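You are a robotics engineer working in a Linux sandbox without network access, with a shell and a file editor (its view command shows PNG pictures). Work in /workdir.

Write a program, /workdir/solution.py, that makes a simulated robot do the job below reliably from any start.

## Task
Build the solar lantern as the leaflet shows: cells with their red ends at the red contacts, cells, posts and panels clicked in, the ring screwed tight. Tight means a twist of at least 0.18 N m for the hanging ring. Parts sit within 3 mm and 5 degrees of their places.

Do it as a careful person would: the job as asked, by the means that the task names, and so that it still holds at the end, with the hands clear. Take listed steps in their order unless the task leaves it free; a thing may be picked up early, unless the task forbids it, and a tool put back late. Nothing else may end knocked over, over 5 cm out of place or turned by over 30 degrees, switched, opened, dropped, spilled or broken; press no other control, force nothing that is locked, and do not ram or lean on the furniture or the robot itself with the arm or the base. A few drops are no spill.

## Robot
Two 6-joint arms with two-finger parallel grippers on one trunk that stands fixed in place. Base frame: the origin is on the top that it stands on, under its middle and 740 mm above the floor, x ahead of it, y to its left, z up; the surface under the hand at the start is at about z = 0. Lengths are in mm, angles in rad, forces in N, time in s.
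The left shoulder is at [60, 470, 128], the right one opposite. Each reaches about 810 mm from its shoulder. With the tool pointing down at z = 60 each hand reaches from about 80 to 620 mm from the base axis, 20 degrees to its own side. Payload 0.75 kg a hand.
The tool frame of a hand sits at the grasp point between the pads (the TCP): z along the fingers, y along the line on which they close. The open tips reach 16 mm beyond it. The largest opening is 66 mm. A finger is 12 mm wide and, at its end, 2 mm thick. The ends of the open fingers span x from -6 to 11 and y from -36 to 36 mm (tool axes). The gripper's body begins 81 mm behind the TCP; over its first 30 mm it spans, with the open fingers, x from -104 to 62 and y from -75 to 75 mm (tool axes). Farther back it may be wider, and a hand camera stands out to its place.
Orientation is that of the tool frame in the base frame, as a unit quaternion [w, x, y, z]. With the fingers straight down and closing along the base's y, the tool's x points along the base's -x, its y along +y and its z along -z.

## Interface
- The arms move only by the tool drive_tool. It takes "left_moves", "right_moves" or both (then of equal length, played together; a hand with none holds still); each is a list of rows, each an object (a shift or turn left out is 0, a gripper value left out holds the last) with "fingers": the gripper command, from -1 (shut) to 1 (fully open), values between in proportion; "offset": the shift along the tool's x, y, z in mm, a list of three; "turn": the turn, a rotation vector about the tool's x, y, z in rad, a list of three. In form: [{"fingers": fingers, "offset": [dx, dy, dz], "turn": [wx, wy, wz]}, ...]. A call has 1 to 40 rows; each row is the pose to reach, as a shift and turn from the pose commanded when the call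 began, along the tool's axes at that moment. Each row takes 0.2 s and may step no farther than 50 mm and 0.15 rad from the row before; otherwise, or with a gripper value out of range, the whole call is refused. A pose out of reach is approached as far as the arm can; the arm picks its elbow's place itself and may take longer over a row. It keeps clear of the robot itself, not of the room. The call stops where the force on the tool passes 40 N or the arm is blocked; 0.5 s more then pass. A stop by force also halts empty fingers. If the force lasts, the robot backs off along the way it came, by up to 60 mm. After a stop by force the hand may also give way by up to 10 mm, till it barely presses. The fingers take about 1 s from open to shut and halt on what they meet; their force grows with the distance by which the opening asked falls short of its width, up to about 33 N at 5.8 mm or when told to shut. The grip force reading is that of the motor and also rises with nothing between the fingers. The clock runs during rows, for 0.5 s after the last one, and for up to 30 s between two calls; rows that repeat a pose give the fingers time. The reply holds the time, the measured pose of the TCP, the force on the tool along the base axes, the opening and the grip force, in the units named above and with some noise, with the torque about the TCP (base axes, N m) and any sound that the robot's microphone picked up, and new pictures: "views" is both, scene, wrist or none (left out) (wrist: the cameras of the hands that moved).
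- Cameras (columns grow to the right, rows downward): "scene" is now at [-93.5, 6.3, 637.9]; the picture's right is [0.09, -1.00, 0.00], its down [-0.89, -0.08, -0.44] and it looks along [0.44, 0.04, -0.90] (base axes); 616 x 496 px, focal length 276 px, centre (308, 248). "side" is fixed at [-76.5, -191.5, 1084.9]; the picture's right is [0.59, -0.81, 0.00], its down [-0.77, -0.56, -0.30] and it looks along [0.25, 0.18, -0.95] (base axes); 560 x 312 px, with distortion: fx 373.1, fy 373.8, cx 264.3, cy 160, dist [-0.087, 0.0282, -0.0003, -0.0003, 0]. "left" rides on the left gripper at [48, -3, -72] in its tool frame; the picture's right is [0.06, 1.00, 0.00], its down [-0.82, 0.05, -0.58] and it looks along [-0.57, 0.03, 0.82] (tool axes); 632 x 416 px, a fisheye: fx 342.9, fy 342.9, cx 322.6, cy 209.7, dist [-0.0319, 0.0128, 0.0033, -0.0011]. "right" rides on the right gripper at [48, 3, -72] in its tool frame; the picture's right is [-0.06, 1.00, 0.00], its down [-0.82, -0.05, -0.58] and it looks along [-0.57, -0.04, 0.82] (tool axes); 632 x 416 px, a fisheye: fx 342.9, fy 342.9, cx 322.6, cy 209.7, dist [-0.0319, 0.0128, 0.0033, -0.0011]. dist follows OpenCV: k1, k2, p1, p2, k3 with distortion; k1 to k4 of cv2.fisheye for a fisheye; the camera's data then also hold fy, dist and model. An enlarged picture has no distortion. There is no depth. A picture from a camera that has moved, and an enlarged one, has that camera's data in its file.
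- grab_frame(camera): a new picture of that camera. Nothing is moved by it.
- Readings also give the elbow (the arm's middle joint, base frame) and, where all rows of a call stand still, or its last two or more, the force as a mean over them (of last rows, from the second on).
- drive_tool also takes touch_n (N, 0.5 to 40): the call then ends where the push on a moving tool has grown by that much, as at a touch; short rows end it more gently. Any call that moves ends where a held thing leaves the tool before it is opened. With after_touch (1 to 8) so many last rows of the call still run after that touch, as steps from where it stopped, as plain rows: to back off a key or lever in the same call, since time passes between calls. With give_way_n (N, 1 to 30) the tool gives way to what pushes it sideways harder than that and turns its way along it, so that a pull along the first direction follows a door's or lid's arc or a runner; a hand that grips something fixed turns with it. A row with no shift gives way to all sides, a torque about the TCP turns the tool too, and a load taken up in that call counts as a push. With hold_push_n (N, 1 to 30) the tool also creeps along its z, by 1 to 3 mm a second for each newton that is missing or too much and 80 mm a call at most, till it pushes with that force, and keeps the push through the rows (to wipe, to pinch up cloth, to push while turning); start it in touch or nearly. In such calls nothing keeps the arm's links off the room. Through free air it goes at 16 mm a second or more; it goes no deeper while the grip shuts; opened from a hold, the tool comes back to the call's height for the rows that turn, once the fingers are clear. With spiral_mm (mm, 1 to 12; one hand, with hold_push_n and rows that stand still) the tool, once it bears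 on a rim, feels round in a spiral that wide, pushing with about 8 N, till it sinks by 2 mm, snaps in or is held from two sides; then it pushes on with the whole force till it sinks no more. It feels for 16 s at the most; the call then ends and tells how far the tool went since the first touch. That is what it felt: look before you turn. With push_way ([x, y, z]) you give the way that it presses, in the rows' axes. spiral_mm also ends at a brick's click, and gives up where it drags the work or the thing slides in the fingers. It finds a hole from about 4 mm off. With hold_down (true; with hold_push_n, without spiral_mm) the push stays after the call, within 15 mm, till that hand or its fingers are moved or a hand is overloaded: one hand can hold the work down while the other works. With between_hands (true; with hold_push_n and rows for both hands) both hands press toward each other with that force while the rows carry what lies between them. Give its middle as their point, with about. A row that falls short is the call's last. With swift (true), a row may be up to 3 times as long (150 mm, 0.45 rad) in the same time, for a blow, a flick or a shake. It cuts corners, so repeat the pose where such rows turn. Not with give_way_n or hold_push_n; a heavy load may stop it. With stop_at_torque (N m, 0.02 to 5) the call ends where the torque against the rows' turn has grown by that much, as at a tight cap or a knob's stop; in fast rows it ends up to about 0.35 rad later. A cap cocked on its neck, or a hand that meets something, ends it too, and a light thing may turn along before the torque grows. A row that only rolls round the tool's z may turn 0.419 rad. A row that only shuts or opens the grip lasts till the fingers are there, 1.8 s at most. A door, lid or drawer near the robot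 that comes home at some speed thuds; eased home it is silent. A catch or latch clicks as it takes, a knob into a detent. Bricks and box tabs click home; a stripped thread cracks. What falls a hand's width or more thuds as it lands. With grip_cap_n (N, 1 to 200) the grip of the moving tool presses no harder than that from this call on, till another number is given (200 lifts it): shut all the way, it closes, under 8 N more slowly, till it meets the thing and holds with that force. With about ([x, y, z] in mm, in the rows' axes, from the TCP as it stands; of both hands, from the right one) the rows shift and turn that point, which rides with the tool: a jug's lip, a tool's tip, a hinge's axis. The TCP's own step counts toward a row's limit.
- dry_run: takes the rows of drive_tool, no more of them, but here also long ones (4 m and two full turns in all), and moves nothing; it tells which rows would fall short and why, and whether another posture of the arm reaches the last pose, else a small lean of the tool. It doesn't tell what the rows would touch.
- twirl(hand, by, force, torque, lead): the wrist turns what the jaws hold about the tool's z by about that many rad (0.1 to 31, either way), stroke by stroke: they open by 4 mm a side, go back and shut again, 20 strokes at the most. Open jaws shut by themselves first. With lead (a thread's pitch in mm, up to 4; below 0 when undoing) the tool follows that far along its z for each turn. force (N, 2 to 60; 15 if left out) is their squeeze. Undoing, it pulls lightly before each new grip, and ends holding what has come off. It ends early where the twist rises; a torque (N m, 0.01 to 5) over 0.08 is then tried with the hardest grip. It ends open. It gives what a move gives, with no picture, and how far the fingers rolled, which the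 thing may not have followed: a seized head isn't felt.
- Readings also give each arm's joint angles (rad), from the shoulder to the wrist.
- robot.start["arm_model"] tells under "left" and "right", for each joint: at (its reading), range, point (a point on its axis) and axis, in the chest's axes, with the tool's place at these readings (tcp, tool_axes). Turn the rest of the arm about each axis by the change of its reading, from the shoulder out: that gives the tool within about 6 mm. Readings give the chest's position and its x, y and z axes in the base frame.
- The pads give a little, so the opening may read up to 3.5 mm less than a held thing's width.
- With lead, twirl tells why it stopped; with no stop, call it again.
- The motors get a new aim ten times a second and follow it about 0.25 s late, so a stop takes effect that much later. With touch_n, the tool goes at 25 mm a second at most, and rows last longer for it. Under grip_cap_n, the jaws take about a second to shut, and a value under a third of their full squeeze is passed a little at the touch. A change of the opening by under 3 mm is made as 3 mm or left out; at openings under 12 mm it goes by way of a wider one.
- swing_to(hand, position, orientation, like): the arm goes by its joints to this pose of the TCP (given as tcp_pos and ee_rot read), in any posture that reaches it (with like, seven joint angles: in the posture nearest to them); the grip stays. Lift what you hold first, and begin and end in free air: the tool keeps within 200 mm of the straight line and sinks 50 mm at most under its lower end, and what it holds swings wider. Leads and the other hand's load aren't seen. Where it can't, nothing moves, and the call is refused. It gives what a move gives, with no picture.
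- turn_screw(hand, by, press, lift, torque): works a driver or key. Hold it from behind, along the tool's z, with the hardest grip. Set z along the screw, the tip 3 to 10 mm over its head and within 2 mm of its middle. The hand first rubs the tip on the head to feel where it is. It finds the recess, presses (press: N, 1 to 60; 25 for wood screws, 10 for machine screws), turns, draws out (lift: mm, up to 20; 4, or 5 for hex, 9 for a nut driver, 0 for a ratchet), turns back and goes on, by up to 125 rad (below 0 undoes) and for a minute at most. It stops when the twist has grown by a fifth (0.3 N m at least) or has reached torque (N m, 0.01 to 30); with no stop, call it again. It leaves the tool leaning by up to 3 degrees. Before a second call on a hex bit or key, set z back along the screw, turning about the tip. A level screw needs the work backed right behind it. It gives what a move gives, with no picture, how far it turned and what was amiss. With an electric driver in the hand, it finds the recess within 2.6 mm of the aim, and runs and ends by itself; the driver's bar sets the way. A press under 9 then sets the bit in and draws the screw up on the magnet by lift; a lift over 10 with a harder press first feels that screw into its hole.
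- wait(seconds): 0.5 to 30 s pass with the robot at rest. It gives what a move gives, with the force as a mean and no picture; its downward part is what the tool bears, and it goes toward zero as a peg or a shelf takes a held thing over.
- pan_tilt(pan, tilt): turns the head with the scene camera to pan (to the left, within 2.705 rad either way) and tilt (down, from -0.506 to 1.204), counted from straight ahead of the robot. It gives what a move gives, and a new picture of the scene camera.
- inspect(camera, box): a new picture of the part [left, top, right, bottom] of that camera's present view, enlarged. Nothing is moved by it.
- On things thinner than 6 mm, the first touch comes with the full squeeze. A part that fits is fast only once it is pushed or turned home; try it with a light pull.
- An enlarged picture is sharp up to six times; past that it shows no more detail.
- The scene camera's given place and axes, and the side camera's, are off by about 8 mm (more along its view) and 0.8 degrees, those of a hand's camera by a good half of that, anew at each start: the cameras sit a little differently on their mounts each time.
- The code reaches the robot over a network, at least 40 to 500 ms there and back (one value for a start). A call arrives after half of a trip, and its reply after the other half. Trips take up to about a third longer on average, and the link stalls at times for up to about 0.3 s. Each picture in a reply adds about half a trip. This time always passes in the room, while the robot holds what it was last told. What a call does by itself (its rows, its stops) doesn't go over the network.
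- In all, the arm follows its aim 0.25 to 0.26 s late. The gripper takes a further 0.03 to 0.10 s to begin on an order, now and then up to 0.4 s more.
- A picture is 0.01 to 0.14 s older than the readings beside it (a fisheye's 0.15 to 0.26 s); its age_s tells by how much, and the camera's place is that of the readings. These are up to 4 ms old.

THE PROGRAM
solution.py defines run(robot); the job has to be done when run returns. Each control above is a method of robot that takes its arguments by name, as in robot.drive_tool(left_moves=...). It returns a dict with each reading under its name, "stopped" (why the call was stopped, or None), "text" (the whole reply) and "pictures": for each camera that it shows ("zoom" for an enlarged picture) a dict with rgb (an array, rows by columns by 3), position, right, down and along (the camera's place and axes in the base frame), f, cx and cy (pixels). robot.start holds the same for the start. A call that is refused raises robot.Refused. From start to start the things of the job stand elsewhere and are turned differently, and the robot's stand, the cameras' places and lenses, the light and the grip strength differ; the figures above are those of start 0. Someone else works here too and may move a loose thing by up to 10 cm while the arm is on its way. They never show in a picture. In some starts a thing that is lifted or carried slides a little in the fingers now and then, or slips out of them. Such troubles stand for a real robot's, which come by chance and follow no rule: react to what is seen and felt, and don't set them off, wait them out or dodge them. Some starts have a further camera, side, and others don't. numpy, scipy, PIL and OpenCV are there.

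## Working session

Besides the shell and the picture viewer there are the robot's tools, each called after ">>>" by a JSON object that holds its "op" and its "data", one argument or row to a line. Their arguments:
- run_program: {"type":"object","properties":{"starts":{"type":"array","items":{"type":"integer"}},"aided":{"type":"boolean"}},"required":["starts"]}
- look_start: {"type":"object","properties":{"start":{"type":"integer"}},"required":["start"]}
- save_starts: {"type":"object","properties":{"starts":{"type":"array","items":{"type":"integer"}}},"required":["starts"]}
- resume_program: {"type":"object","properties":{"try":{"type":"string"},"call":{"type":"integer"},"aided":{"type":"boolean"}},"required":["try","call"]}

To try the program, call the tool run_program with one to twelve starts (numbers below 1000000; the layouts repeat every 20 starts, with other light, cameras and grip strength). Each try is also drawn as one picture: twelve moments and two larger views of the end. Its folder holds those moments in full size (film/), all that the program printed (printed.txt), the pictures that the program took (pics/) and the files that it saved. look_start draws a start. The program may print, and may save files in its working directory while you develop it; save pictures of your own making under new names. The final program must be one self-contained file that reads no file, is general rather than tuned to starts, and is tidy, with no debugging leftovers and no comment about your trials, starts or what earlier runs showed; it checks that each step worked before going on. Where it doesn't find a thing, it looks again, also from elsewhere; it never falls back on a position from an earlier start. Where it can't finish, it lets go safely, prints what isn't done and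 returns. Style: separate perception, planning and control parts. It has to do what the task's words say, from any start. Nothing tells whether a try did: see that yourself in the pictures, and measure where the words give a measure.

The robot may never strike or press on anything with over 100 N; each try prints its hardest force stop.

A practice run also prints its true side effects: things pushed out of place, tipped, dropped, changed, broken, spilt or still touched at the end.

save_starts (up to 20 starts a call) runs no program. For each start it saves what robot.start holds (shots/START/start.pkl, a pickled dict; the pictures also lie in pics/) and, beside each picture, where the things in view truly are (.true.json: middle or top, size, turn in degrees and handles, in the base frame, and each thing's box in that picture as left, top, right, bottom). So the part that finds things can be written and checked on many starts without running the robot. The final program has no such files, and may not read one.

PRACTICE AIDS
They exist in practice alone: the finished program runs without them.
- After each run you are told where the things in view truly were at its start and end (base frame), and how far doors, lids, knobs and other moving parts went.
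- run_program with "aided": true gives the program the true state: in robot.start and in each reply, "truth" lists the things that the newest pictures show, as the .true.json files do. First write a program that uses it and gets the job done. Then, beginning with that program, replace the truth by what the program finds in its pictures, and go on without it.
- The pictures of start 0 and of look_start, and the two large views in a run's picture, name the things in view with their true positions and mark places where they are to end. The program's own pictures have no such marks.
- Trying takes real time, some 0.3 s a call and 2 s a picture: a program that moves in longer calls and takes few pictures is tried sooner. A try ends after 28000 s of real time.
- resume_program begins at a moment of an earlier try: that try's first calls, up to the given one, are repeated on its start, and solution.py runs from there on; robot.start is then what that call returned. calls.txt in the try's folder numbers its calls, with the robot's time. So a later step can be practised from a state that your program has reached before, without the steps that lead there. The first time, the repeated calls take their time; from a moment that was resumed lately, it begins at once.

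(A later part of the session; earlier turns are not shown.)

>>> {"op": "run_program", "data": {
  "starts": [151,152,153,154,155,156,157,158,159,160,161,162],
  "aided": false
}}

```text
start 151: the program ran to its end; ended at 1567 s after 1071 calls; force stops 0; side effects: none; picture: runs/059_start151/film.png
truly, at the start (base frame, mm): lantern base middle [214.0, -15.0, 80.0], turned -100.0 degrees; lantern deck middle [105.0, -210.0, 22.0], turned -90.0 degrees; led column middle [255.0, -330.0, 36.0], turned -90.0 degrees; mirror cone middle [195.0, -330.0, 15.0], turned -90.0 degrees; wide frosted pane middle [222.0, 336.0, 50.0], turned -86.0 degrees; narrow frosted pane middle [229.0, 226.0, 50.0], turned -86.0 degrees; wide frosted pane middle [282.0, 340.0, 50.0], turned -86.0 degrees; narrow frosted pane middle [289.0, 230.0, 50.0], turned -86.0 degrees; lantern roof middle [230.0, -210.0, 20.0], turned -90.0 degrees; red seal middle [130.0, -330.0, 12.0], turned -90.0 degrees; lantern cell middle [61.0, 325.0, 20.0], turned -86.0 degrees; lantern cell middle [68.0, 216.0, 20.0], turned -86.0 degrees; corner post middle [140.0, 350.0, 55.0], turned -86.0 degrees; corner post middle [143.0, 301.0, 55.0], turned -86.0 degrees; corner post middle [146.0, 251.0, 55.0], turned -86.0 degrees; corner post middle [150.0, 201.0, 55.0], turned -86.0 degrees
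truly, at the end (base frame, mm): lantern base middle [199.0, 24.0, 80.0], turned -99.0 degrees; lantern deck middle [200.0, 24.0, 38.0], turned -99.0 degrees; led column middle [200.0, 24.0, 80.0], turned 81.0 degrees; mirror cone middle [200.0, 24.0, 115.0], turned 85.0 degrees; wide frosted pane middle [236.0, 19.0, 81.0], turned -99.0 degrees; narrow frosted pane middle [193.0, -21.0, 81.0], turned 171.0 degrees; wide frosted pane middle [164.0, 30.0, 81.0], turned -99.0 degrees; narrow frosted pane middle [208.0, 70.0, 81.0], turned -9.0 degrees; lantern roof middle [200.0, 24.0, 130.0], turned -99.0 degrees; red seal middle [200.0, 24.0, 146.0], turned 141.0 degrees; lantern cell middle [180.0, 27.0, 15.0], turned -99.0 degrees; lantern cell middle [221.0, 21.0, 16.0], turned -100.0 degrees; corner post middle [172.0, 76.0, 77.0], turned -100.0 degrees; corner post middle [243.0, 64.0, 78.0], turned -100.0 degrees; corner post middle [157.0, -15.0, 78.0], turned -99.0 degrees; corner post middle [228.0, -27.0, 77.0], turned -100.0 degrees
Step 12: the narrow pane doesn't enter.
The lantern is built; the ring took a twist of 0.42 N m.

start 152: the program ran to its end; ended at 2101 s after 981 calls; force stops 0; side effects: none; picture: runs/059_start152/film.png
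truly, at the start (base frame, mm): lantern base middle [235.0, 43.0, 80.0], turned -105.0 degrees; lantern deck middle [105.0, -210.0, 22.0], turned -90.0 degrees; led column middle [255.0, -330.0, 36.0], turned -90.0 degrees; mirror cone middle [195.0, -330.0, 15.0], turned -90.0 degrees; wide frosted pane middle [198.0, 338.0, 50.0], turned -89.0 degrees; narrow frosted pane middle [199.0, 228.0, 50.0], turned -89.0 degrees; wide frosted pane middle [258.0, 339.0, 50.0], turned -89.0 degrees; narrow frosted pane middle [259.0, 229.0, 50.0], turned -89.0 degrees; lantern roof middle [230.0, -210.0, 20.0], turned -90.0 degrees; red seal middle [130.0, -330.0, 12.0], turned -90.0 degrees; lantern cell middle [36.0, 336.0, 20.0], turned -89.0 degrees; lantern cell middle [38.0, 226.0, 20.0], turned -89.0 degrees; corner post middle [116.0, 357.0, 55.0], turned -89.0 degrees; corner post middle [117.0, 307.0, 55.0], turned -89.0 degrees; corner post middle [118.0, 257.0, 55.0], turned -89.0 degrees; corner post middle [118.0, 207.0, 55.0], turned -89.0 degrees
truly, at the end (base frame, mm): lantern base middle [203.0, 28.0, 80.0], turned -105.0 degrees; lantern deck middle [204.0, 28.0, 38.0], turned -104.0 degrees; led column middle [204.0, 28.0, 80.0], turned 165.0 degrees; mirror cone middle [205.0, 28.0, 115.0], turned 164.0 degrees; wide frosted pane middle [239.0, 19.0, 82.0], turned -104.0 degrees; narrow frosted pane middle [193.0, -17.0, 82.0], turned 166.0 degrees; wide frosted pane middle [170.0, 37.0, 82.0], turned -104.0 degrees; narrow frosted pane middle [216.0, 73.0, 82.0], turned -14.0 degrees; lantern roof middle [207.0, -69.0, 54.0], turned -102.0 degrees; red seal middle [130.0, -330.0, 12.0], turned -90.0 degrees; lantern cell middle [184.0, 33.0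, 16.0], turned -105.0 degrees; lantern cell middle [225.0, 22.0, 16.0], turned -106.0 degrees; corner post middle [181.0, 81.0, 78.0], turned -106.0 degrees; corner post middle [251.0, 63.0, 78.0], turned -104.0 degrees; corner post middle [158.0, -8.0, 78.0], turned -105.0 degrees; corner post middle [228.0, -25.0, 78.0], turned -105.0 degrees
Step 2: the cell slipped out of the fingers.
Step 12: the narrow pane doesn't enter.
Step 14: the roof slipped out of the fingers.
Step 14: the roof is not where it was seen.
Step 14: the roof is not where it was seen.
Step 14: the roof is not where it was seen.
Step 14: the roof is not where it was seen.
Step 14: the roof is not where it was seen.
Step 14: the roof is not where it was seen.
Step 14: the roof is not where it was seen.
Step 14: the roof is not where it was seen.
Step 14: the roof is not where it was seen.
Not done: roof, seal, ring, solar panel, solar panel.

start 153: the program ran to its end; ended at 1743 s after 1063 calls; force stops 0; side effects: none; picture: runs/059_start153/film.png
truly, at the start (base frame, mm): lantern base middle [201.0, 8.0, 80.0], turned -106.0 degrees; lantern deck middle [105.0, -210.0, 22.0], turned -90.0 degrees; led column middle [255.0, -330.0, 36.0], turned -90.0 degrees; mirror cone middle [195.0, -330.0, 15.0], turned -90.0 degrees; wide frosted pane middle [208.0, 335.0, 50.0], turned -87.0 degrees; narrow frosted pane middle [213.0, 225.0, 50.0], turned -87.0 degrees; wide frosted pane middle [268.0, 338.0, 50.0], turned -87.0 degrees; narrow frosted pane middle [273.0, 228.0, 50.0], turned -87.0 degrees; lantern roof middle [230.0, -210.0, 20.0], turned -90.0 degrees; red seal middle [130.0, -330.0, 12.0], turned -90.0 degrees; lantern cell middle [47.0, 327.0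, 20.0], turned -87.0 degrees; lantern cell middle [52.0, 217.0, 20.0], turned -87.0 degrees; corner post middle [126.0, 351.0, 55.0], turned -87.0 degrees; corner post middle [128.0, 301.0, 55.0], turned -87.0 degrees; corner post middle [131.0, 251.0, 55.0], turned -87.0 degrees; corner post middle [133.0, 201.0, 55.0], turned -87.0 degrees
truly, at the end (base frame, mm): lantern base middle [205.0, 33.0, 80.0], turned -107.0 degrees; lantern deck middle [206.0, 34.0, 38.0], turned -107.0 degrees; led column middle [206.0, 34.0, 80.0], turned 163.0 degrees; mirror cone middle [206.0, 34.0, 115.0], turned 80.0 degrees; wide frosted pane middle [240.0, 24.0, 81.0], turned -107.0 degrees; narrow frosted pane middle [192.0, -10.0, 81.0], turned -16.0 degrees; wide frosted pane middle [171.0, 45.0, 81.0], turned -107.0 degrees; narrow frosted pane middle [219.0, 78.0, 81.0], turned -16.0 degrees; lantern roof middle [206.0, 34.0, 130.0], turned -107.0 degrees; red seal middle [206.0, 34.0, 146.0], turned 134.0 degrees; lantern cell middle [186.0, 39.0, 15.0], turned -107.0 degrees; lantern cell middle [227.0, 27.0, 16.0], turned -107.0 degrees; corner post middle [185.0, 88.0, 77.0], turned -107.0 degrees; corner post middle [254.0, 68.0, 77.0], turned -107.0 degrees; corner post middle [158.0, 0.0, 77.0], turned -107.0 degrees; corner post middle [227.0, -20.0, 77.0], turned -107.0 degrees
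Step 10: the wide pane doesn't enter.
The lantern is built; the ring took a twist of 0.42 N m.

start 154: the program ran to its end; ended at 1634 s after 1096 calls; force stops 0; side effects: none; picture: runs/059_start154/film.png
truly, at the start (base frame, mm): lantern base middle [211.0, 7.0, 80.0], turned -71.0 degrees; lantern deck middle [105.0, -210.0, 22.0], turned -90.0 degrees; led column middle [255.0, -330.0, 36.0], turned -90.0 degrees; mirror cone middle [195.0, -330.0, 15.0], turned -90.0 degrees; wide frosted pane middle [196.0, 340.0, 50.0], turned -89.0 degrees; narrow frosted pane middle [197.0, 230.0, 50.0], turned -89.0 degrees; wide frosted pane middle [256.0, 341.0, 50.0], turned -89.0 degrees; narrow frosted pane middle [257.0, 231.0, 50.0], turned -89.0 degrees; lantern roof middle [230.0, -210.0, 20.0], turned -90.0 degrees; red seal middle [130.0, -330.0, 12.0], turned -90.0 degrees; lantern cell middle [34.0, 338.0, 20.0], turned -89.0 degrees; lantern cell middle [36.0, 228.0, 20.0], turned -89.0 degrees; corner post middle [114.0, 359.0, 55.0], turned -89.0 degrees; corner post middle [115.0, 309.0, 55.0], turned -89.0 degrees; corner post middle [115.0, 259.0, 55.0], turned -89.0 degrees; corner post middle [116.0, 209.0, 55.0], turned -89.0 degrees
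truly, at the end (base frame, mm): lantern base middle [191.0, 26.0, 80.0], turned -76.0 degrees; lantern deck middle [192.0, 27.0, 38.0], turned 104.0 degrees; led column middle [193.0, 27.0, 80.0], turned 59.0 degrees; mirror cone middle [193.0, 27.0, 115.0], turned 78.0 degrees; wide frosted pane middle [227.0, 35.0, 81.0], turned -76.0 degrees; narrow frosted pane middle [204.0, -18.0, 81.0], turned -166.0 degrees; wide frosted pane middle [157.0, 17.0, 81.0], turned -76.0 degrees; narrow frosted pane middle [181.0, 71.0, 81.0], turned -166.0 degrees; lantern roof middle [193.0, 26.0, 130.0], turned -76.0 degrees; red seal middle [193.0, 26.0, 146.0], turned 139.0 degrees; lantern cell middle [172.0, 22.0, 16.0], turned -76.0 degrees; lantern cell middle [213.0, 32.0, 15.0], turned -76.0 degrees; corner post middle [146.0, 62.0, 78.0], turned -76.0 degrees; corner post middle [216.0, 80.0, 78.0], turned -76.0 degrees; corner post middle [168.0, -27.0, 78.0], turned -76.0 degrees; corner post middle [238.0, -9.0, 77.0], turned -76.0 degrees
Step 15: the seal doesn't go home.
Step 15: the seal doesn't go home.
The lantern is built; the ring took a twist of 0.34 N m.

start 155: the program ran to its end; ended at 2374 s after 1300 calls; force stops 0; side effects: none; picture: runs/059_start155/film.png
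truly, at the start (base frame, mm): lantern base middle [192.0, 44.0, 80.0], turned -107.0 degrees; lantern deck middle [105.0, -210.0, 22.0], turned -90.0 degrees; led column middle [255.0, -330.0, 36.0], turned -90.0 degrees; mirror cone middle [195.0, -330.0, 15.0], turned -90.0 degrees; wide frosted pane middle [205.0, 338.0, 50.0], turned -91.0 degrees; narrow frosted pane middle [203.0, 228.0, 50.0], turned -91.0 degrees; wide frosted pane middle [265.0, 336.0, 50.0], turned -91.0 degrees; narrow frosted pane middle [263.0, 226.0, 50.0], turned -91.0 degrees; lantern roof middle [230.0, -210.0, 20.0], turned -90.0 degrees; red seal middle [130.0, -330.0, 12.0], turned -90.0 degrees; lantern cell middle [44.0, 342.0, 20.0], turned -91.0 degrees; lantern cell middle [41.0, 232.0, 20.0], turned -91.0 degrees; corner post middle [125.0, 360.0, 55.0], turned -91.0 degrees; corner post middle [123.0, 310.0, 55.0], turned -91.0 degrees; corner post middle [122.0, 260.0, 55.0], turned -91.0 degrees; corner post middle [121.0, 210.0, 55.0], turned -91.0 degrees
truly, at the end (base frame, mm): lantern base middle [205.0, 22.0, 80.0], turned -112.0 degrees; lantern deck middle [206.0, 22.0, 38.0], turned -112.0 degrees; led column middle [206.0, 22.0, 80.0], turned 157.0 degrees; mirror cone middle [206.0, 22.0, 115.0], turned 156.0 degrees; wide frosted pane middle [173.0, 36.0, 81.0], turned -112.0 degrees; narrow frosted pane middle [224.0, 64.0, 81.0], turned -23.0 degrees; wide frosted pane middle [239.0, 9.0, 81.0], turned -112.0 degrees; narrow frosted pane middle [189.0, -20.0, 81.0], turned -22.0 degrees; lantern roof middle [206.0, 22.0, 130.0], turned -112.0 degrees; red seal middle [206.0, 22.0, 146.0], turned 72.0 degrees; lantern cell middle [187.0, 30.0,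 15.0], turned -113.0 degrees; lantern cell middle [226.0, 14.0, 16.0], turned -113.0 degrees; corner post middle [190.0, 78.0, 78.0], turned -112.0 degrees; corner post middle [257.0, 51.0, 78.0], turned -111.0 degrees; corner post middle [155.0, -7.0, 78.0], turned -112.0 degrees; corner post middle [222.0, -34.0, 77.0], turned -113.0 degrees
Step 1: the base moved while the arms were calibrated.
Step 17: the solar panel doesn't click.
The lantern is built; the ring took a twist of 0.36 N m.

start 156: the program ran to its end; ended at 1542 s after 1033 calls; force stops 0; side effects: none; picture: runs/059_start156/film.png
truly, at the start (base frame, mm): lantern base middle [233.0, 6.0, 80.0], turned -106.0 degrees; lantern deck middle [105.0, -210.0, 22.0], turned -90.0 degrees; led column middle [255.0, -330.0, 36.0], turned -90.0 degrees; mirror cone middle [195.0, -330.0, 15.0], turned -90.0 degrees; wide frosted pane middle [200.0, 332.0, 50.0], turned -89.0 degrees; narrow frosted pane middle [201.0, 222.0, 50.0], turned -89.0 degrees; wide frosted pane middle [260.0, 333.0, 50.0], turned -89.0 degrees; narrow frosted pane middle [261.0, 223.0, 50.0], turned -89.0 degrees; lantern roof middle [230.0, -210.0, 20.0], turned -90.0 degrees; red seal middle [130.0, -330.0, 12.0], turned -90.0 degrees; lantern cell middle [39.0, 330.0, 20.0], turned -89.0 degrees; lantern cell middle [40.0, 220.0, 20.0], turned -89.0 degrees; corner post middle [119.0, 351.0, 55.0], turned -89.0 degrees; corner post middle [119.0, 301.0, 55.0], turned -89.0 degrees; corner post middle [120.0, 251.0, 55.0], turned -89.0 degrees; corner post middle [120.0, 201.0, 55.0], turned -89.0 degrees
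truly, at the end (base frame, mm): lantern base middle [207.0, 28.0, 80.0], turned -104.0 degrees; lantern deck middle [209.0, 28.0, 38.0], turned -104.0 degrees; led column middle [209.0, 28.0, 80.0], turned 76.0 degrees; mirror cone middle [209.0, 28.0, 115.0], turned 79.0 degrees; wide frosted pane middle [243.0, 19.0, 81.0], turned -104.0 degrees; narrow frosted pane middle [197.0, -17.0, 81.0], turned -14.0 degrees; wide frosted pane middle [173.0, 36.0, 81.0], turned -104.0 degrees; narrow frosted pane middle [220.0, 73.0, 81.0], turned -14.0 degrees; lantern roof middle [208.0, 28.0, 130.0], turned -105.0 degrees; red seal middle [208.0, 27.0, 146.0], turned 77.0 degrees; lantern cell middle [188.0, 33.0, 15.0], turned -105.0 degrees; lantern cell middle [229.0, 22.0, 15.0], turned -105.0 degrees; corner post middle [185.0, 81.0, 78.0], turned -105.0 degrees; corner post middle [255.0, 64.0, 78.0], turned -104.0 degrees; corner post middle [162.0, -8.0, 78.0], turned -104.0 degrees; corner post middle [232.0, -26.0, 77.0], turned -105.0 degrees
The lantern is built; the ring took a twist of 0.29 N m.

start 157: the program ran to its end; ended at 1764 s after 1044 calls; force stops 0; side effects: none; picture: runs/059_start157/film.png
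truly, at the start (base frame, mm): lantern base middle [205.0, -22.0, 80.0], turned -93.0 degrees; lantern deck middle [105.0, -210.0, 22.0], turned -90.0 degrees; led column middle [255.0, -330.0, 36.0], turned -90.0 degrees; mirror cone middle [195.0, -330.0, 15.0], turned -90.0 degrees; wide frosted pane middle [201.0, 339.0, 50.0], turned -86.0 degrees; narrow frosted pane middle [208.0, 229.0, 50.0], turned -86.0 degrees; wide frosted pane middle [261.0, 343.0, 50.0], turned -86.0 degrees; narrow frosted pane middle [268.0, 233.0, 50.0], turned -86.0 degrees; lantern roof middle [230.0, -210.0, 20.0], turned -90.0 degrees; red seal middle [130.0, -330.0, 12.0], turned -90.0 degrees; lantern cell middle [40.0, 328.0, 20.0], turned -86.0 degrees; lantern cell middle [47.0, 218.0, 20.0], turned -86.0 degrees; corner post middle [118.0, 353.0, 55.0], turned -86.0 degrees; corner post middle [122.0, 303.0, 55.0], turned -86.0 degrees; corner post middle [125.0, 254.0, 55.0], turned -86.0 degrees; corner post middle [129.0, 204.0, 55.0], turned -86.0 degrees
truly, at the end (base frame, mm): lantern base middle [199.0, 32.0, 80.0], turned -99.0 degrees; lantern deck middle [200.0, 31.0, 38.0], turned -100.0 degrees; led column middle [200.0, 32.0, 80.0], turned 80.0 degrees; mirror cone middle [200.0, 31.0, 115.0], turned 143.0 degrees; wide frosted pane middle [235.0, 25.0, 81.0], turned -100.0 degrees; narrow frosted pane middle [192.0, -14.0, 81.0], turned -10.0 degrees; wide frosted pane middle [165.0, 38.0, 81.0], turned -100.0 degrees; narrow frosted pane middle [208.0, 76.0, 81.0], turned -10.0 degrees; lantern roof middle [200.0, 31.0, 130.0], turned -100.0 degrees; red seal middle [200.0, 31.0, 146.0], turned 141.0 degrees; lantern cell middle [179.0, 35.0,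 16.0], turned -100.0 degrees; lantern cell middle [221.0, 28.0, 16.0], turned -100.0 degrees; corner post middle [173.0, 83.0, 78.0], turned -101.0 degrees; corner post middle [244.0, 70.0, 77.0], turned -100.0 degrees; corner post middle [156.0, -8.0, 78.0], turned -100.0 degrees; corner post middle [227.0, -20.0, 77.0], turned -100.0 degrees
The lantern is built; the ring took a twist of 0.35 N m.

start 158: the program ran to its end; ended at 1687 s after 1040 calls; force stops 0; side effects: none; picture: runs/059_start158/film.png
truly, at the start (base frame, mm): lantern base middle [218.0, 17.0, 80.0], turned -72.0 degrees; lantern deck middle [105.0, -210.0, 22.0], turned -90.0 degrees; led column middle [255.0, -330.0, 36.0], turned -90.0 degrees; mirror cone middle [195.0, -330.0, 15.0], turned -90.0 degrees; wide frosted pane middle [203.0, 337.0, 50.0], turned -92.0 degrees; narrow frosted pane middle [199.0, 227.0, 50.0], turned -92.0 degrees; wide frosted pane middle [263.0, 335.0, 50.0], turned -92.0 degrees; narrow frosted pane middle [259.0, 225.0, 50.0], turned -92.0 degrees; lantern roof middle [230.0, -210.0, 20.0], turned -90.0 degrees; red seal middle [130.0, -330.0, 12.0], turned -90.0 degrees; lantern cell middle [42.0, 343.0, 20.0], turned -92.0 degrees; lantern cell middle [38.0, 233.0, 20.0], turned -92.0 degrees; corner post middle [123.0, 360.0, 55.0], turned -92.0 degrees; corner post middle [121.0, 310.0, 55.0], turned -92.0 degrees; corner post middle [119.0, 260.0, 55.0], turned -92.0 degrees; corner post middle [117.0, 210.0, 55.0], turned -92.0 degrees
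truly, at the end (base frame, mm): lantern base middle [204.0, 32.0, 80.0], turned -71.0 degrees; lantern deck middle [205.0, 33.0, 38.0], turned 109.0 degrees; led column middle [205.0, 33.0, 80.0], turned 154.0 degrees; mirror cone middle [205.0, 33.0, 115.0], turned 107.0 degrees; wide frosted pane middle [171.0, 22.0, 81.0], turned -71.0 degrees; narrow frosted pane middle [190.0, 77.0, 81.0], turned -161.0 degrees; wide frosted pane middle [239.0, 45.0, 81.0], turned -71.0 degrees; narrow frosted pane middle [221.0, -10.0, 81.0], turned -161.0 degrees; lantern roof middle [205.0, 33.0, 130.0], turned -71.0 degrees; red seal middle [205.0, 33.0, 146.0], turned 82.0 degrees; lantern cell middle [185.0, 26.0, 16.0], turned -71.0 degrees; lantern cell middle [225.0, 39.0, 16.0], turned -71.0 degrees; corner post middle [156.0, 65.0, 78.0], turned -71.0 degrees; corner post middle [224.0, 88.0, 77.0], turned -71.0 degrees; corner post middle [186.0, -22.0, 78.0], turned -71.0 degrees; corner post middle [254.0, 1.0, 78.0], turned -71.0 degrees
The lantern is built; the ring took a twist of 0.30 N m.

start 159: the program ran to its end; ended at 1475 s after 1032 calls; force stops 0; side effects: none; picture: runs/059_start159/film.png
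truly, at the start (base frame, mm): lantern base middle [215.0, 23.0, 80.0], turned -89.0 degrees; lantern deck middle [105.0, -210.0, 22.0], turned -90.0 degrees; led column middle [255.0, -330.0, 36.0], turned -90.0 degrees; mirror cone middle [195.0, -330.0, 15.0], turned -90.0 degrees; wide frosted pane middle [209.0, 334.0, 50.0], turned -88.0 degrees; narrow frosted pane middle [213.0, 224.0, 50.0], turned -88.0 degrees; wide frosted pane middle [269.0, 336.0, 50.0], turned -88.0 degrees; narrow frosted pane middle [272.0, 226.0, 50.0], turned -88.0 degrees; lantern roof middle [230.0, -210.0, 20.0], turned -90.0 degrees; red seal middle [130.0, -330.0, 12.0], turned -90.0 degrees; lantern cell middle [48.0, 329.0, 20.0], turned -88.0 degrees; lantern cell middle [51.0, 219.0, 20.0], turned -88.0 degrees; corner post middle [127.0, 352.0, 55.0], turned -88.0 degrees; corner post middle [129.0, 302.0, 55.0], turned -88.0 degrees; corner post middle [130.0, 252.0, 55.0], turned -88.0 degrees; corner post middle [132.0, 202.0, 55.0], turned -88.0 degrees
truly, at the end (base frame, mm): lantern base middle [220.0, 20.0, 80.0], turned -88.0 degrees; lantern deck middle [220.0, 20.0, 38.0], turned -88.0 degrees; led column middle [221.0, 21.0, 80.0], turned 137.0 degrees; mirror cone middle [221.0, 20.0, 115.0], turned 152.0 degrees; wide frosted pane middle [257.0, 21.0, 81.0], turned -88.0 degrees; narrow frosted pane middle [222.0, -26.0, 81.0], turned 2.0 degrees; wide frosted pane middle [185.0, 19.0, 81.0], turned -88.0 degrees; narrow frosted pane middle [218.0, 66.0, 81.0], turned 2.0 degrees; lantern roof middle [220.0, 21.0, 130.0], turned -88.0 degrees; red seal middle [221.0, 21.0, 146.0], turned 123.0 degrees; lantern cell middle [200.0, 19.0, 15.0], turned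 -88.0 degrees; lantern cell middle [242.0, 21.0, 15.0], turned -88.0 degrees; corner post middle [183.0, 65.0, 77.0], turned -88.0 degrees; corner post middle [255.0, 67.0, 78.0], turned -88.0 degrees; corner post middle [186.0, -27.0, 78.0], turned -88.0 degrees; corner post middle [258.0, -25.0, 78.0], turned -87.0 degrees
The lantern is built; the ring took a twist of 0.31 N m.

start 160: the program ran to its end; ended at 1614 s after 1030 calls; force stops 0; side effects: none; picture: runs/059_start160/film.png
truly, at the start (base frame, mm): lantern base middle [192.0, -27.0, 80.0], turned -71.0 degrees; lantern deck middle [105.0, -210.0, 22.0], turned -90.0 degrees; led column middle [255.0, -330.0, 36.0], turned -90.0 degrees; mirror cone middle [195.0, -330.0, 15.0], turned -90.0 degrees; wide frosted pane middle [213.0, 332.0, 50.0], turned -89.0 degrees; narrow frosted pane middle [214.0, 222.0, 50.0], turned -89.0 degrees; wide frosted pane middle [273.0, 333.0, 50.0], turned -89.0 degrees; narrow frosted pane middle [274.0, 223.0, 50.0], turned -89.0 degrees; lantern roof middle [230.0, -210.0, 20.0], turned -90.0 degrees; red seal middle [130.0, -330.0, 12.0], turned -90.0 degrees; lantern cell middle [52.0, 330.0, 20.0], turned -89.0 degrees; lantern cell middle [53.0, 220.0, 20.0], turned -89.0 degrees; corner post middle [131.0, 351.0, 55.0], turned -89.0 degrees; corner post middle [132.0, 301.0, 55.0], turned -89.0 degrees; corner post middle [133.0, 251.0, 55.0], turned -89.0 degrees; corner post middle [133.0, 201.0, 55.0], turned -89.0 degrees
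truly, at the end (base frame, mm): lantern base middle [195.0, 36.0, 80.0], turned -77.0 degrees; lantern deck middle [196.0, 36.0, 38.0], turned 103.0 degrees; led column middle [196.0, 36.0, 80.0], turned 58.0 degrees; mirror cone middle [197.0, 36.0, 115.0], turned 76.0 degrees; wide frosted pane middle [231.0, 44.0, 81.0], turned -77.0 degrees; narrow frosted pane middle [207.0, -9.0, 81.0], turned 13.0 degrees; wide frosted pane middle [162.0, 28.0, 81.0], turned -77.0 degrees; narrow frosted pane middle [186.0, 81.0, 81.0], turned -167.0 degrees; lantern roof middle [197.0, 36.0, 130.0], turned -77.0 degrees; red seal middle [197.0, 36.0, 146.0], turned 76.0 degrees; lantern cell middle [176.0, 31.0, 16.0], turned -77.0 degrees; lantern cell middle [217.0, 41.0, 15.0], turned -76.0 degrees; corner post middle [151.0, 73.0, 78.0], turned -77.0 degrees; corner post middle [221.0, 89.0, 77.0], turned -77.0 degrees; corner post middle [172.0, -17.0, 77.0], turned -78.0 degrees; corner post middle [242.0, 0.0, 78.0], turned -77.0 degrees
The lantern is built; the ring took a twist of 0.41 N m.

start 161: the program ran to its end; ended at 1588 s after 1044 calls; force stops 0; side effects: none; picture: runs/059_start161/film.png
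truly, at the start (base frame, mm): lantern base middle [227.0, -4.0, 80.0], turned -77.0 degrees; lantern deck middle [105.0, -210.0, 22.0], turned -90.0 degrees; led column middle [255.0, -330.0, 36.0], turned -90.0 degrees; mirror cone middle [195.0, -330.0, 15.0], turned -90.0 degrees; wide frosted pane middle [201.0, 335.0, 50.0], turned -88.0 degrees; narrow frosted pane middle [205.0, 225.0, 50.0], turned -88.0 degrees; wide frosted pane middle [261.0, 337.0, 50.0], turned -88.0 degrees; narrow frosted pane middle [265.0, 227.0, 50.0], turned -88.0 degrees; lantern roof middle [230.0, -210.0, 20.0], turned -90.0 degrees; red seal middle [130.0, -330.0, 12.0], turned -90.0 degrees; lantern cell middle [39.0, 328.0, 20.0], turned -88.0 degrees; lantern cell middle [44.0, 218.0, 20.0], turned -88.0 degrees; corner post middle [118.0, 351.0, 55.0], turned -88.0 degrees; corner post middle [120.0, 301.0, 55.0], turned -88.0 degrees; corner post middle [122.0, 251.0, 55.0], turned -88.0 degrees; corner post middle [124.0, 202.0, 55.0], turned -88.0 degrees
truly, at the end (base frame, mm): lantern base middle [193.0, 28.0, 80.0], turned -82.0 degrees; lantern deck middle [194.0, 27.0, 38.0], turned 98.0 degrees; led column middle [194.0, 27.0, 80.0], turned 143.0 degrees; mirror cone middle [194.0, 27.0, 115.0], turned 156.0 degrees; wide frosted pane middle [230.0, 32.0, 81.0], turned -82.0 degrees; narrow frosted pane middle [200.0, -18.0, 81.0], turned -172.0 degrees; wide frosted pane middle [159.0, 22.0, 81.0], turned -82.0 degrees; narrow frosted pane middle [188.0, 73.0, 81.0], turned 8.0 degrees; lantern roof middle [195.0, 27.0, 130.0], turned -82.0 degrees; red seal middle [195.0, 27.0, 146.0], turned 128.0 degrees; lantern cell middle [174.0, 25.0, 16.0],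 turned -82.0 degrees; lantern cell middle [216.0, 30.0, 16.0], turned -82.0 degrees; corner post middle [153.0, 68.0, 78.0], turned -83.0 degrees; corner post middle [224.0, 78.0, 78.0], turned -82.0 degrees; corner post middle [165.0, -23.0, 78.0], turned -83.0 degrees; corner post middle [236.0, -13.0, 77.0], turned -82.0 degrees
The lantern is built; the ring took a twist of 0.44 N m.

start 162: the program ran to its end; ended at 1799 s after 1068 calls; force stops 0; side effects: none; picture: runs/059_start162/film.png
truly, at the start (base frame, mm): lantern base middle [216.0, 5.0, 80.0], turned -110.0 degrees; lantern deck middle [105.0, -210.0, 22.0], turned -90.0 degrees; led column middle [255.0, -330.0, 36.0], turned -90.0 degrees; mirror cone middle [195.0, -330.0, 15.0], turned -90.0 degrees; wide frosted pane middle [194.0, 336.0, 50.0], turned -90.0 degrees; narrow frosted pane middle [195.0, 226.0, 50.0], turned -90.0 degrees; wide frosted pane middle [254.0, 337.0, 50.0], turned -90.0 degrees; narrow frosted pane middle [255.0, 227.0, 50.0], turned -90.0 degrees; lantern roof middle [230.0, -210.0, 20.0], turned -90.0 degrees; red seal middle [130.0, -330.0, 12.0], turned -90.0 degrees; lantern cell middle [33.0, 335.0, 20.0], turned -90.0 degrees; lantern cell middle [34.0, 225.0, 20.0], turned -90.0 degrees; corner post middle [113.0, 356.0, 55.0], turned -90.0 degrees; corner post middle [113.0, 306.0, 55.0], turned -90.0 degrees; corner post middle [114.0, 256.0, 55.0], turned -90.0 degrees; corner post middle [114.0, 206.0, 55.0], turned -90.0 degrees
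truly, at the end (base frame, mm): lantern base middle [217.0, 27.0, 80.0], turned -111.0 degrees; lantern deck middle [218.0, 27.0, 38.0], turned -111.0 degrees; led column middle [218.0, 27.0, 80.0], turned 69.0 degrees; mirror cone middle [218.0, 27.0, 115.0], turned 73.0 degrees; wide frosted pane middle [251.0, 15.0, 81.0], turned -111.0 degrees; narrow frosted pane middle [201.0, -15.0, 81.0], turned -21.0 degrees; wide frosted pane middle [184.0, 41.0, 81.0], turned -111.0 degrees; narrow frosted pane middle [234.0, 70.0, 81.0], turned -21.0 degrees; lantern roof middle [218.0, 28.0, 130.0], turned -111.0 degrees; red seal middle [218.0, 27.0, 146.0], turned 74.0 degrees; lantern cell middle [199.0, 34.0, 16.0], turned -111.0 degrees; lantern cell middle [238.0, 19.0, 16.0], turned -111.0 degrees; corner post middle [201.0, 83.0, 78.0], turned -111.0 degrees; corner post middle [268.0, 57.0, 78.0], turned -111.0 degrees; corner post middle [168.0, -2.0, 78.0], turned -111.0 degrees; corner post middle [235.0, -29.0, 77.0], turned -22.0 degrees
Step 15: the seal doesn't go home.
The lantern is built; the ring took a twist of 0.31 N m.
```

```bash
cd /workdir && grep -n "def post_shape" -A14 src/b_kit.py; sed -n 195,242p src/b_kit.py; ls runs/059_start162 runs/059_start162/film
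```

```text
75:def post_shape():
76-    solids = [block(both(3), both(3), (8, 93), "groove"), block(both(4), both(4), (0, 8), "black")]
77-    for s in SIDES:
78-        for t in SIDES:
79-            rib = (s * 1.9, s * 6), (t * 1.9, t * 6)
80-            solids += [block(*rib, (8, 90), "black"),
81-                       taper((*rib, 90), ((s * 3.55, s * 6), (t * 3.55, t * 6), 93), "black")]
82-    return Shape(solids)
83-
84-
85-def pane_shape(width):
86-    full, blunt = (both(width / 2), both(1.5)), (both(width / 2 - 0.75), both(0.75))
87-    return Shape([block(*full, (3, 80), "frost"), taper((*full, 80), (*blunt, 83), "frost", smooth=True, rims=(False, "soft")),
88-                  taper((*blunt, 0), (*full, 3), "frost", smooth=True, rims=("soft", False))], rack=24)
89-
    stand: float = 0.0  # height of its frame on the bare work top; None if it would topple there

    @property
    def upright(self):
        return [] if self.stand is None else [flat(0, 0, self.stand)]


LEAFLET = Kind("leaflet", leaflet_shape(), "paper", 180, 12)
BASE = Kind("base", base_shape(), "green", 360, 1, 6, leaning(0, 144, (0, 20), range(0, 180, 45)), turns(360), stand=1)
CELL = Kind("cell", cell_shape(), "teal", 360, 20, 18, leaning(10, -4.5, [23], (0, 180)),
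            [rot_x(a) for a in (0, -4, 4)], 14, [BASE], click=34, proud=7, stand=9,
            spare=leaning(0, -4, (0, 20), (0, 180)) + leaning(16, -4, [0], (0, 180)) + leaning(24, -4, (0, 12), (0, 180)))
DECK = Kind("deck", deck_shape(), "white", 180, 8, 26, [grip(-2, 19.5, yaw, 29) for yaw in range(0, 360, 30)],
            turns(180), ROD_TOP - 27, [BASE])
COLUMN = Kind("LED column", column_shape(), "gold", 45, 8, 25, leaning(0, 36, (0, 12)), turns(45), ROD_TOP - 51, [BASE, DECK],
              hover=15, spare=leaning(-4, 26, (40, 50), (0, 15, 30)), falls=lying(12, 28, [rot_y(90)]),
              sideways=leaning(-5, 23, (90, 70), (0, 15, 30)))
CONE = Kind("mirror cone", cone_shape(), "mirror", 0, 8, 46, leaning(0, 3, (0, 12)), turns(30), ROD_TOP - 107, [BASE, DECK, COLUMN],
            match=0.56)
POST = Kind("post", post_shape(), "black", 90, 9, 12, leaning(0, 73, (0, 12)), turns(90), 8, [DECK], click=22, hover=22,
            proud=4, spare=leaning(-1, 52, (40, 50)), falls=lying(6, 46, [rot_y(90), rot_y(-90)]),
            sideways=[grip for z in (42, 20, 70) for grip in leaning(-2, z, (90, 65, 115))])
PANE = dict(alike=turns(180), entry=85, marks=[DECK, POST], hover=15, proud=14, match=0.74, wobble=2, stand=None)
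WIDE_PANE = Kind("wide pane", pane_shape(85), "frost", 180, 8, 3,
                 [grip(x, 69, 0, tilt) for x, tilt in ((8, 3), (14, 7), (22, 14), (24, -8))], **PANE)
NARROW_PANE = Kind("narrow pane", pane_shape(65), "frost", 180, 8, 3,
                   [grip(x, 60, 0, tilt) for x, tilt in ((0, 0), (8, 12), (14, -8))], **PANE)
PANES = (WIDE_PANE, NARROW_PANE)
ROOF = Kind("roof", roof_shape(), "yellow", 180, 8, 26, leaning(0, 14, (0, 12), range(0, 180, 30)), turns(180),
            ROD_TOP - 118.2, [BASE, DECK, POST])
SEAL = Kind("seal", seal_shape(), "red", 0, 8, 22, leaning(0, 2, (0, 15)), turns(30), ROD_TOP - 141.2, [BASE, ROOF], swing=0.05)
RING = Kind("ring", ring_shape(), "black", 180, 8, 8, [grip(2, 24)], turns(180), ROD_TOP - 153.2, [BASE, ROOF, SEAL],
            proud=3.8, spare=leaning(0, 34, (15, 22)) + [flat(s * 14.9, 0) @ side for s in SIDES for side in leaning(-2, 26, [45], [90])],
            falls=lying(11.2, 14, [rot_x(102), rot_x(-102)]),
            sideways=[Pose(HOOP, rot_y(a)) @ flat(14.9, 0) @ side
                      for a in (0, -60, -120, 180) for side in leaning(-2, -5, (68, 90, 112), [90])])
PANEL = Kind("solar panel", panel_shape(), "solar", 180, 16, 26, leaning(30, 1, (0, 10, 20)) + leaning(38, 1, (0, 10)),
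             turns(180), 2, [ROOF], click=34, proud=7)
ON_THE_ROD = (DECK, COLUMN, CONE, ROOF, SEAL)

# The leaflet's steps: each part and its seat in the base's frame.
STEPS = ([(CELL, flat(0, y, 14.6)) for y in (21, -21)]
         + [(DECK, flat(0, 0, 23)), (COLUMN, flat(0, 0, 51)), (CONE, flat(0, 0, 107))]
         + [(POST, flat(s * 46, t * 36, 30.6)) for s in (1, -1) for t in (1, -1)]
         + [(WIDE_PANE, flat(0, t * 36, 39)) for t in (1, -1)]
         + [(NARROW_PANE, flat(s * 46, 0, 39, 90)) for s in (1, -1)]
         + [(ROOF, flat(0, 0, 118.2)), (SEAL, flat(0, 0, 141.2)), (RING, flat(0, 0, 154))]
         + [(PANEL, flat(0, y, 128.8)) for y in (31, -31)])
runs/059_start162:
calls.txt
film
film.png
pics
printed.txt
solution.py

runs/059_start162/film:
00_0s.png
01_61s.png
02_105s.png
03_180s.png
04_280s.png
05_438s.png
06_600s.png
07_866s.png
08_1017s.png
09_1255s.png
10_1467s.png
11_1799s.png
```

View /workdir/runs/059_start152/film.png

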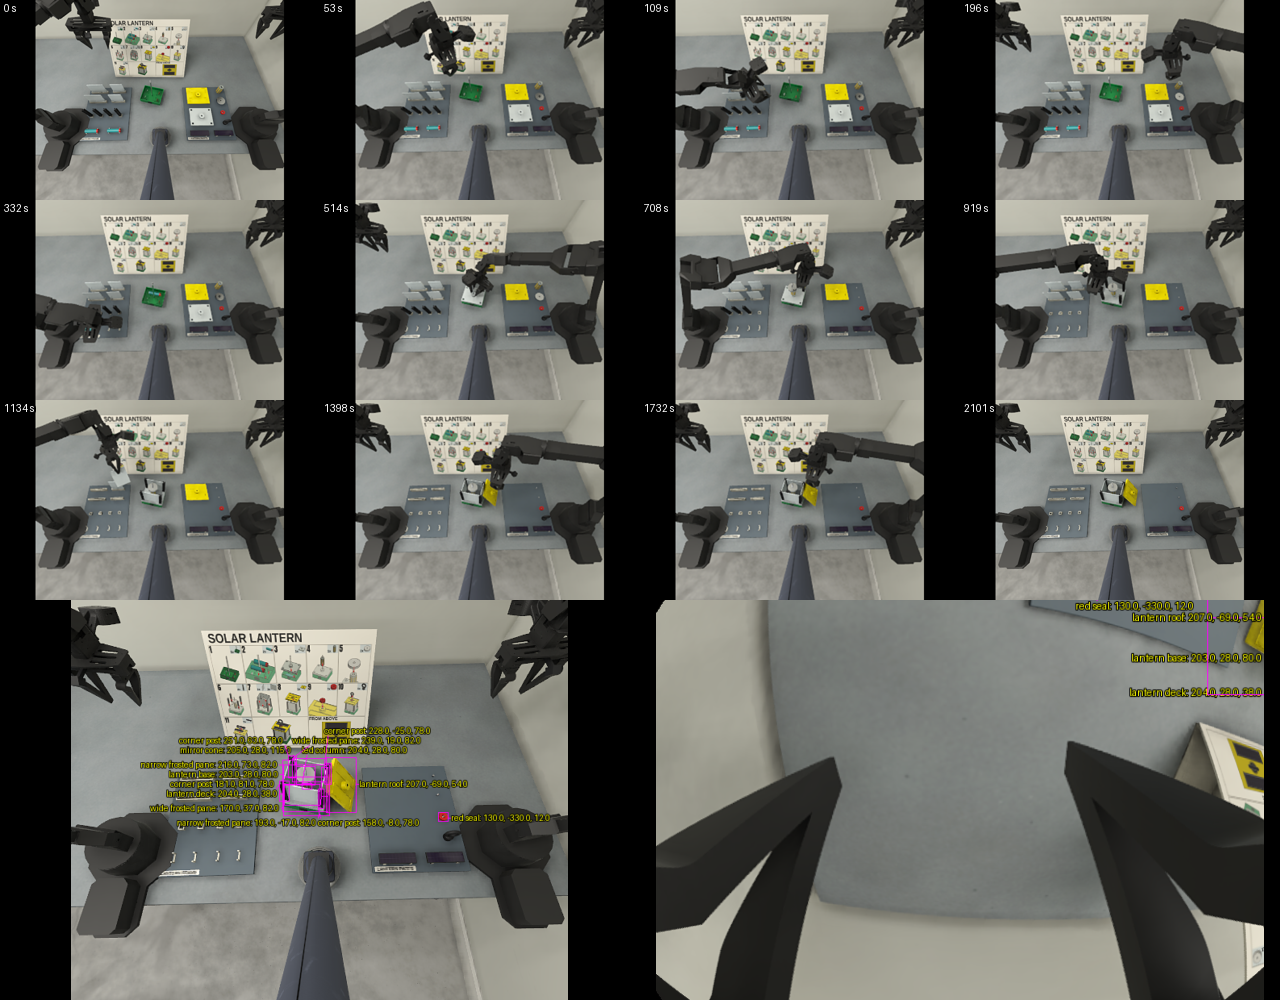

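```bash
cd /workdir && cat > ends.py <<'EOF'
import sys,glob,re,json,os,cv2,numpy as np
run=sys.argv[1]
tiles=[]
for d in sorted(glob.glob(f'runs/{run}_start*')):
    f=sorted(glob.glob(d+'/film/*.png'))[-1]
    im=cv2.imread(f); hsv=cv2.cvtColor(im,cv2.COLOR_BGR2HSV)
    m=((hsv[...,0]>20)&(hsv[...,0]<35)&(hsv[...,1]>150)&(hsv[...,2]>90)).astype(np.uint8)
    m[:150]=0
    m=cv2.morphologyEx(m,cv2.MORPH_CLOSE,np.ones((9,9)))
    n,l,s,c=cv2.connectedComponentsWithStats(m); k=1+s[1:,4].argmax(); x,y=c[k].astype(int)
    t=cv2.resize(im[max(0,y-50):y+62,x-56:x+56],(336,336),interpolation=cv2.INTER_CUBIC)
    cv2.putText(t,d.split('start')[1],(4,20),0,0.7,(0,0,255),2); tiles.append(t)
while len(tiles)%4: tiles.append(tiles[0]*0)
cv2.imwrite('v/ends.png',np.vstack([np.hstack(tiles[i:i+4]) for i in range(0,len(tiles),4)]))
EOF
python3 ends.py 059; ls runs/059_start162/pics | tail -5; tail -12 runs/059_start162/calls.txt | cut -c1-250
```

```text
971_zoom.png
983_zoom.json
983_zoom.png
995_zoom.json
995_zoom.png
1057 1774.2 s drive_tool
1058 1775.8 s drive_tool
1059 1777.3 s drive_tool
1060 1779.1 s drive_tool
1061 1780.8 s drive_tool
1062 1782.7 s drive_tool
1063 1784.7 s drive_tool
1064 1786.9 s drive_tool
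1065 1789.1 s drive_tool
1066 1790.3 s drive_tool
1067 1792.4 s drive_tool
1068 1799.1 s drive_tool
```

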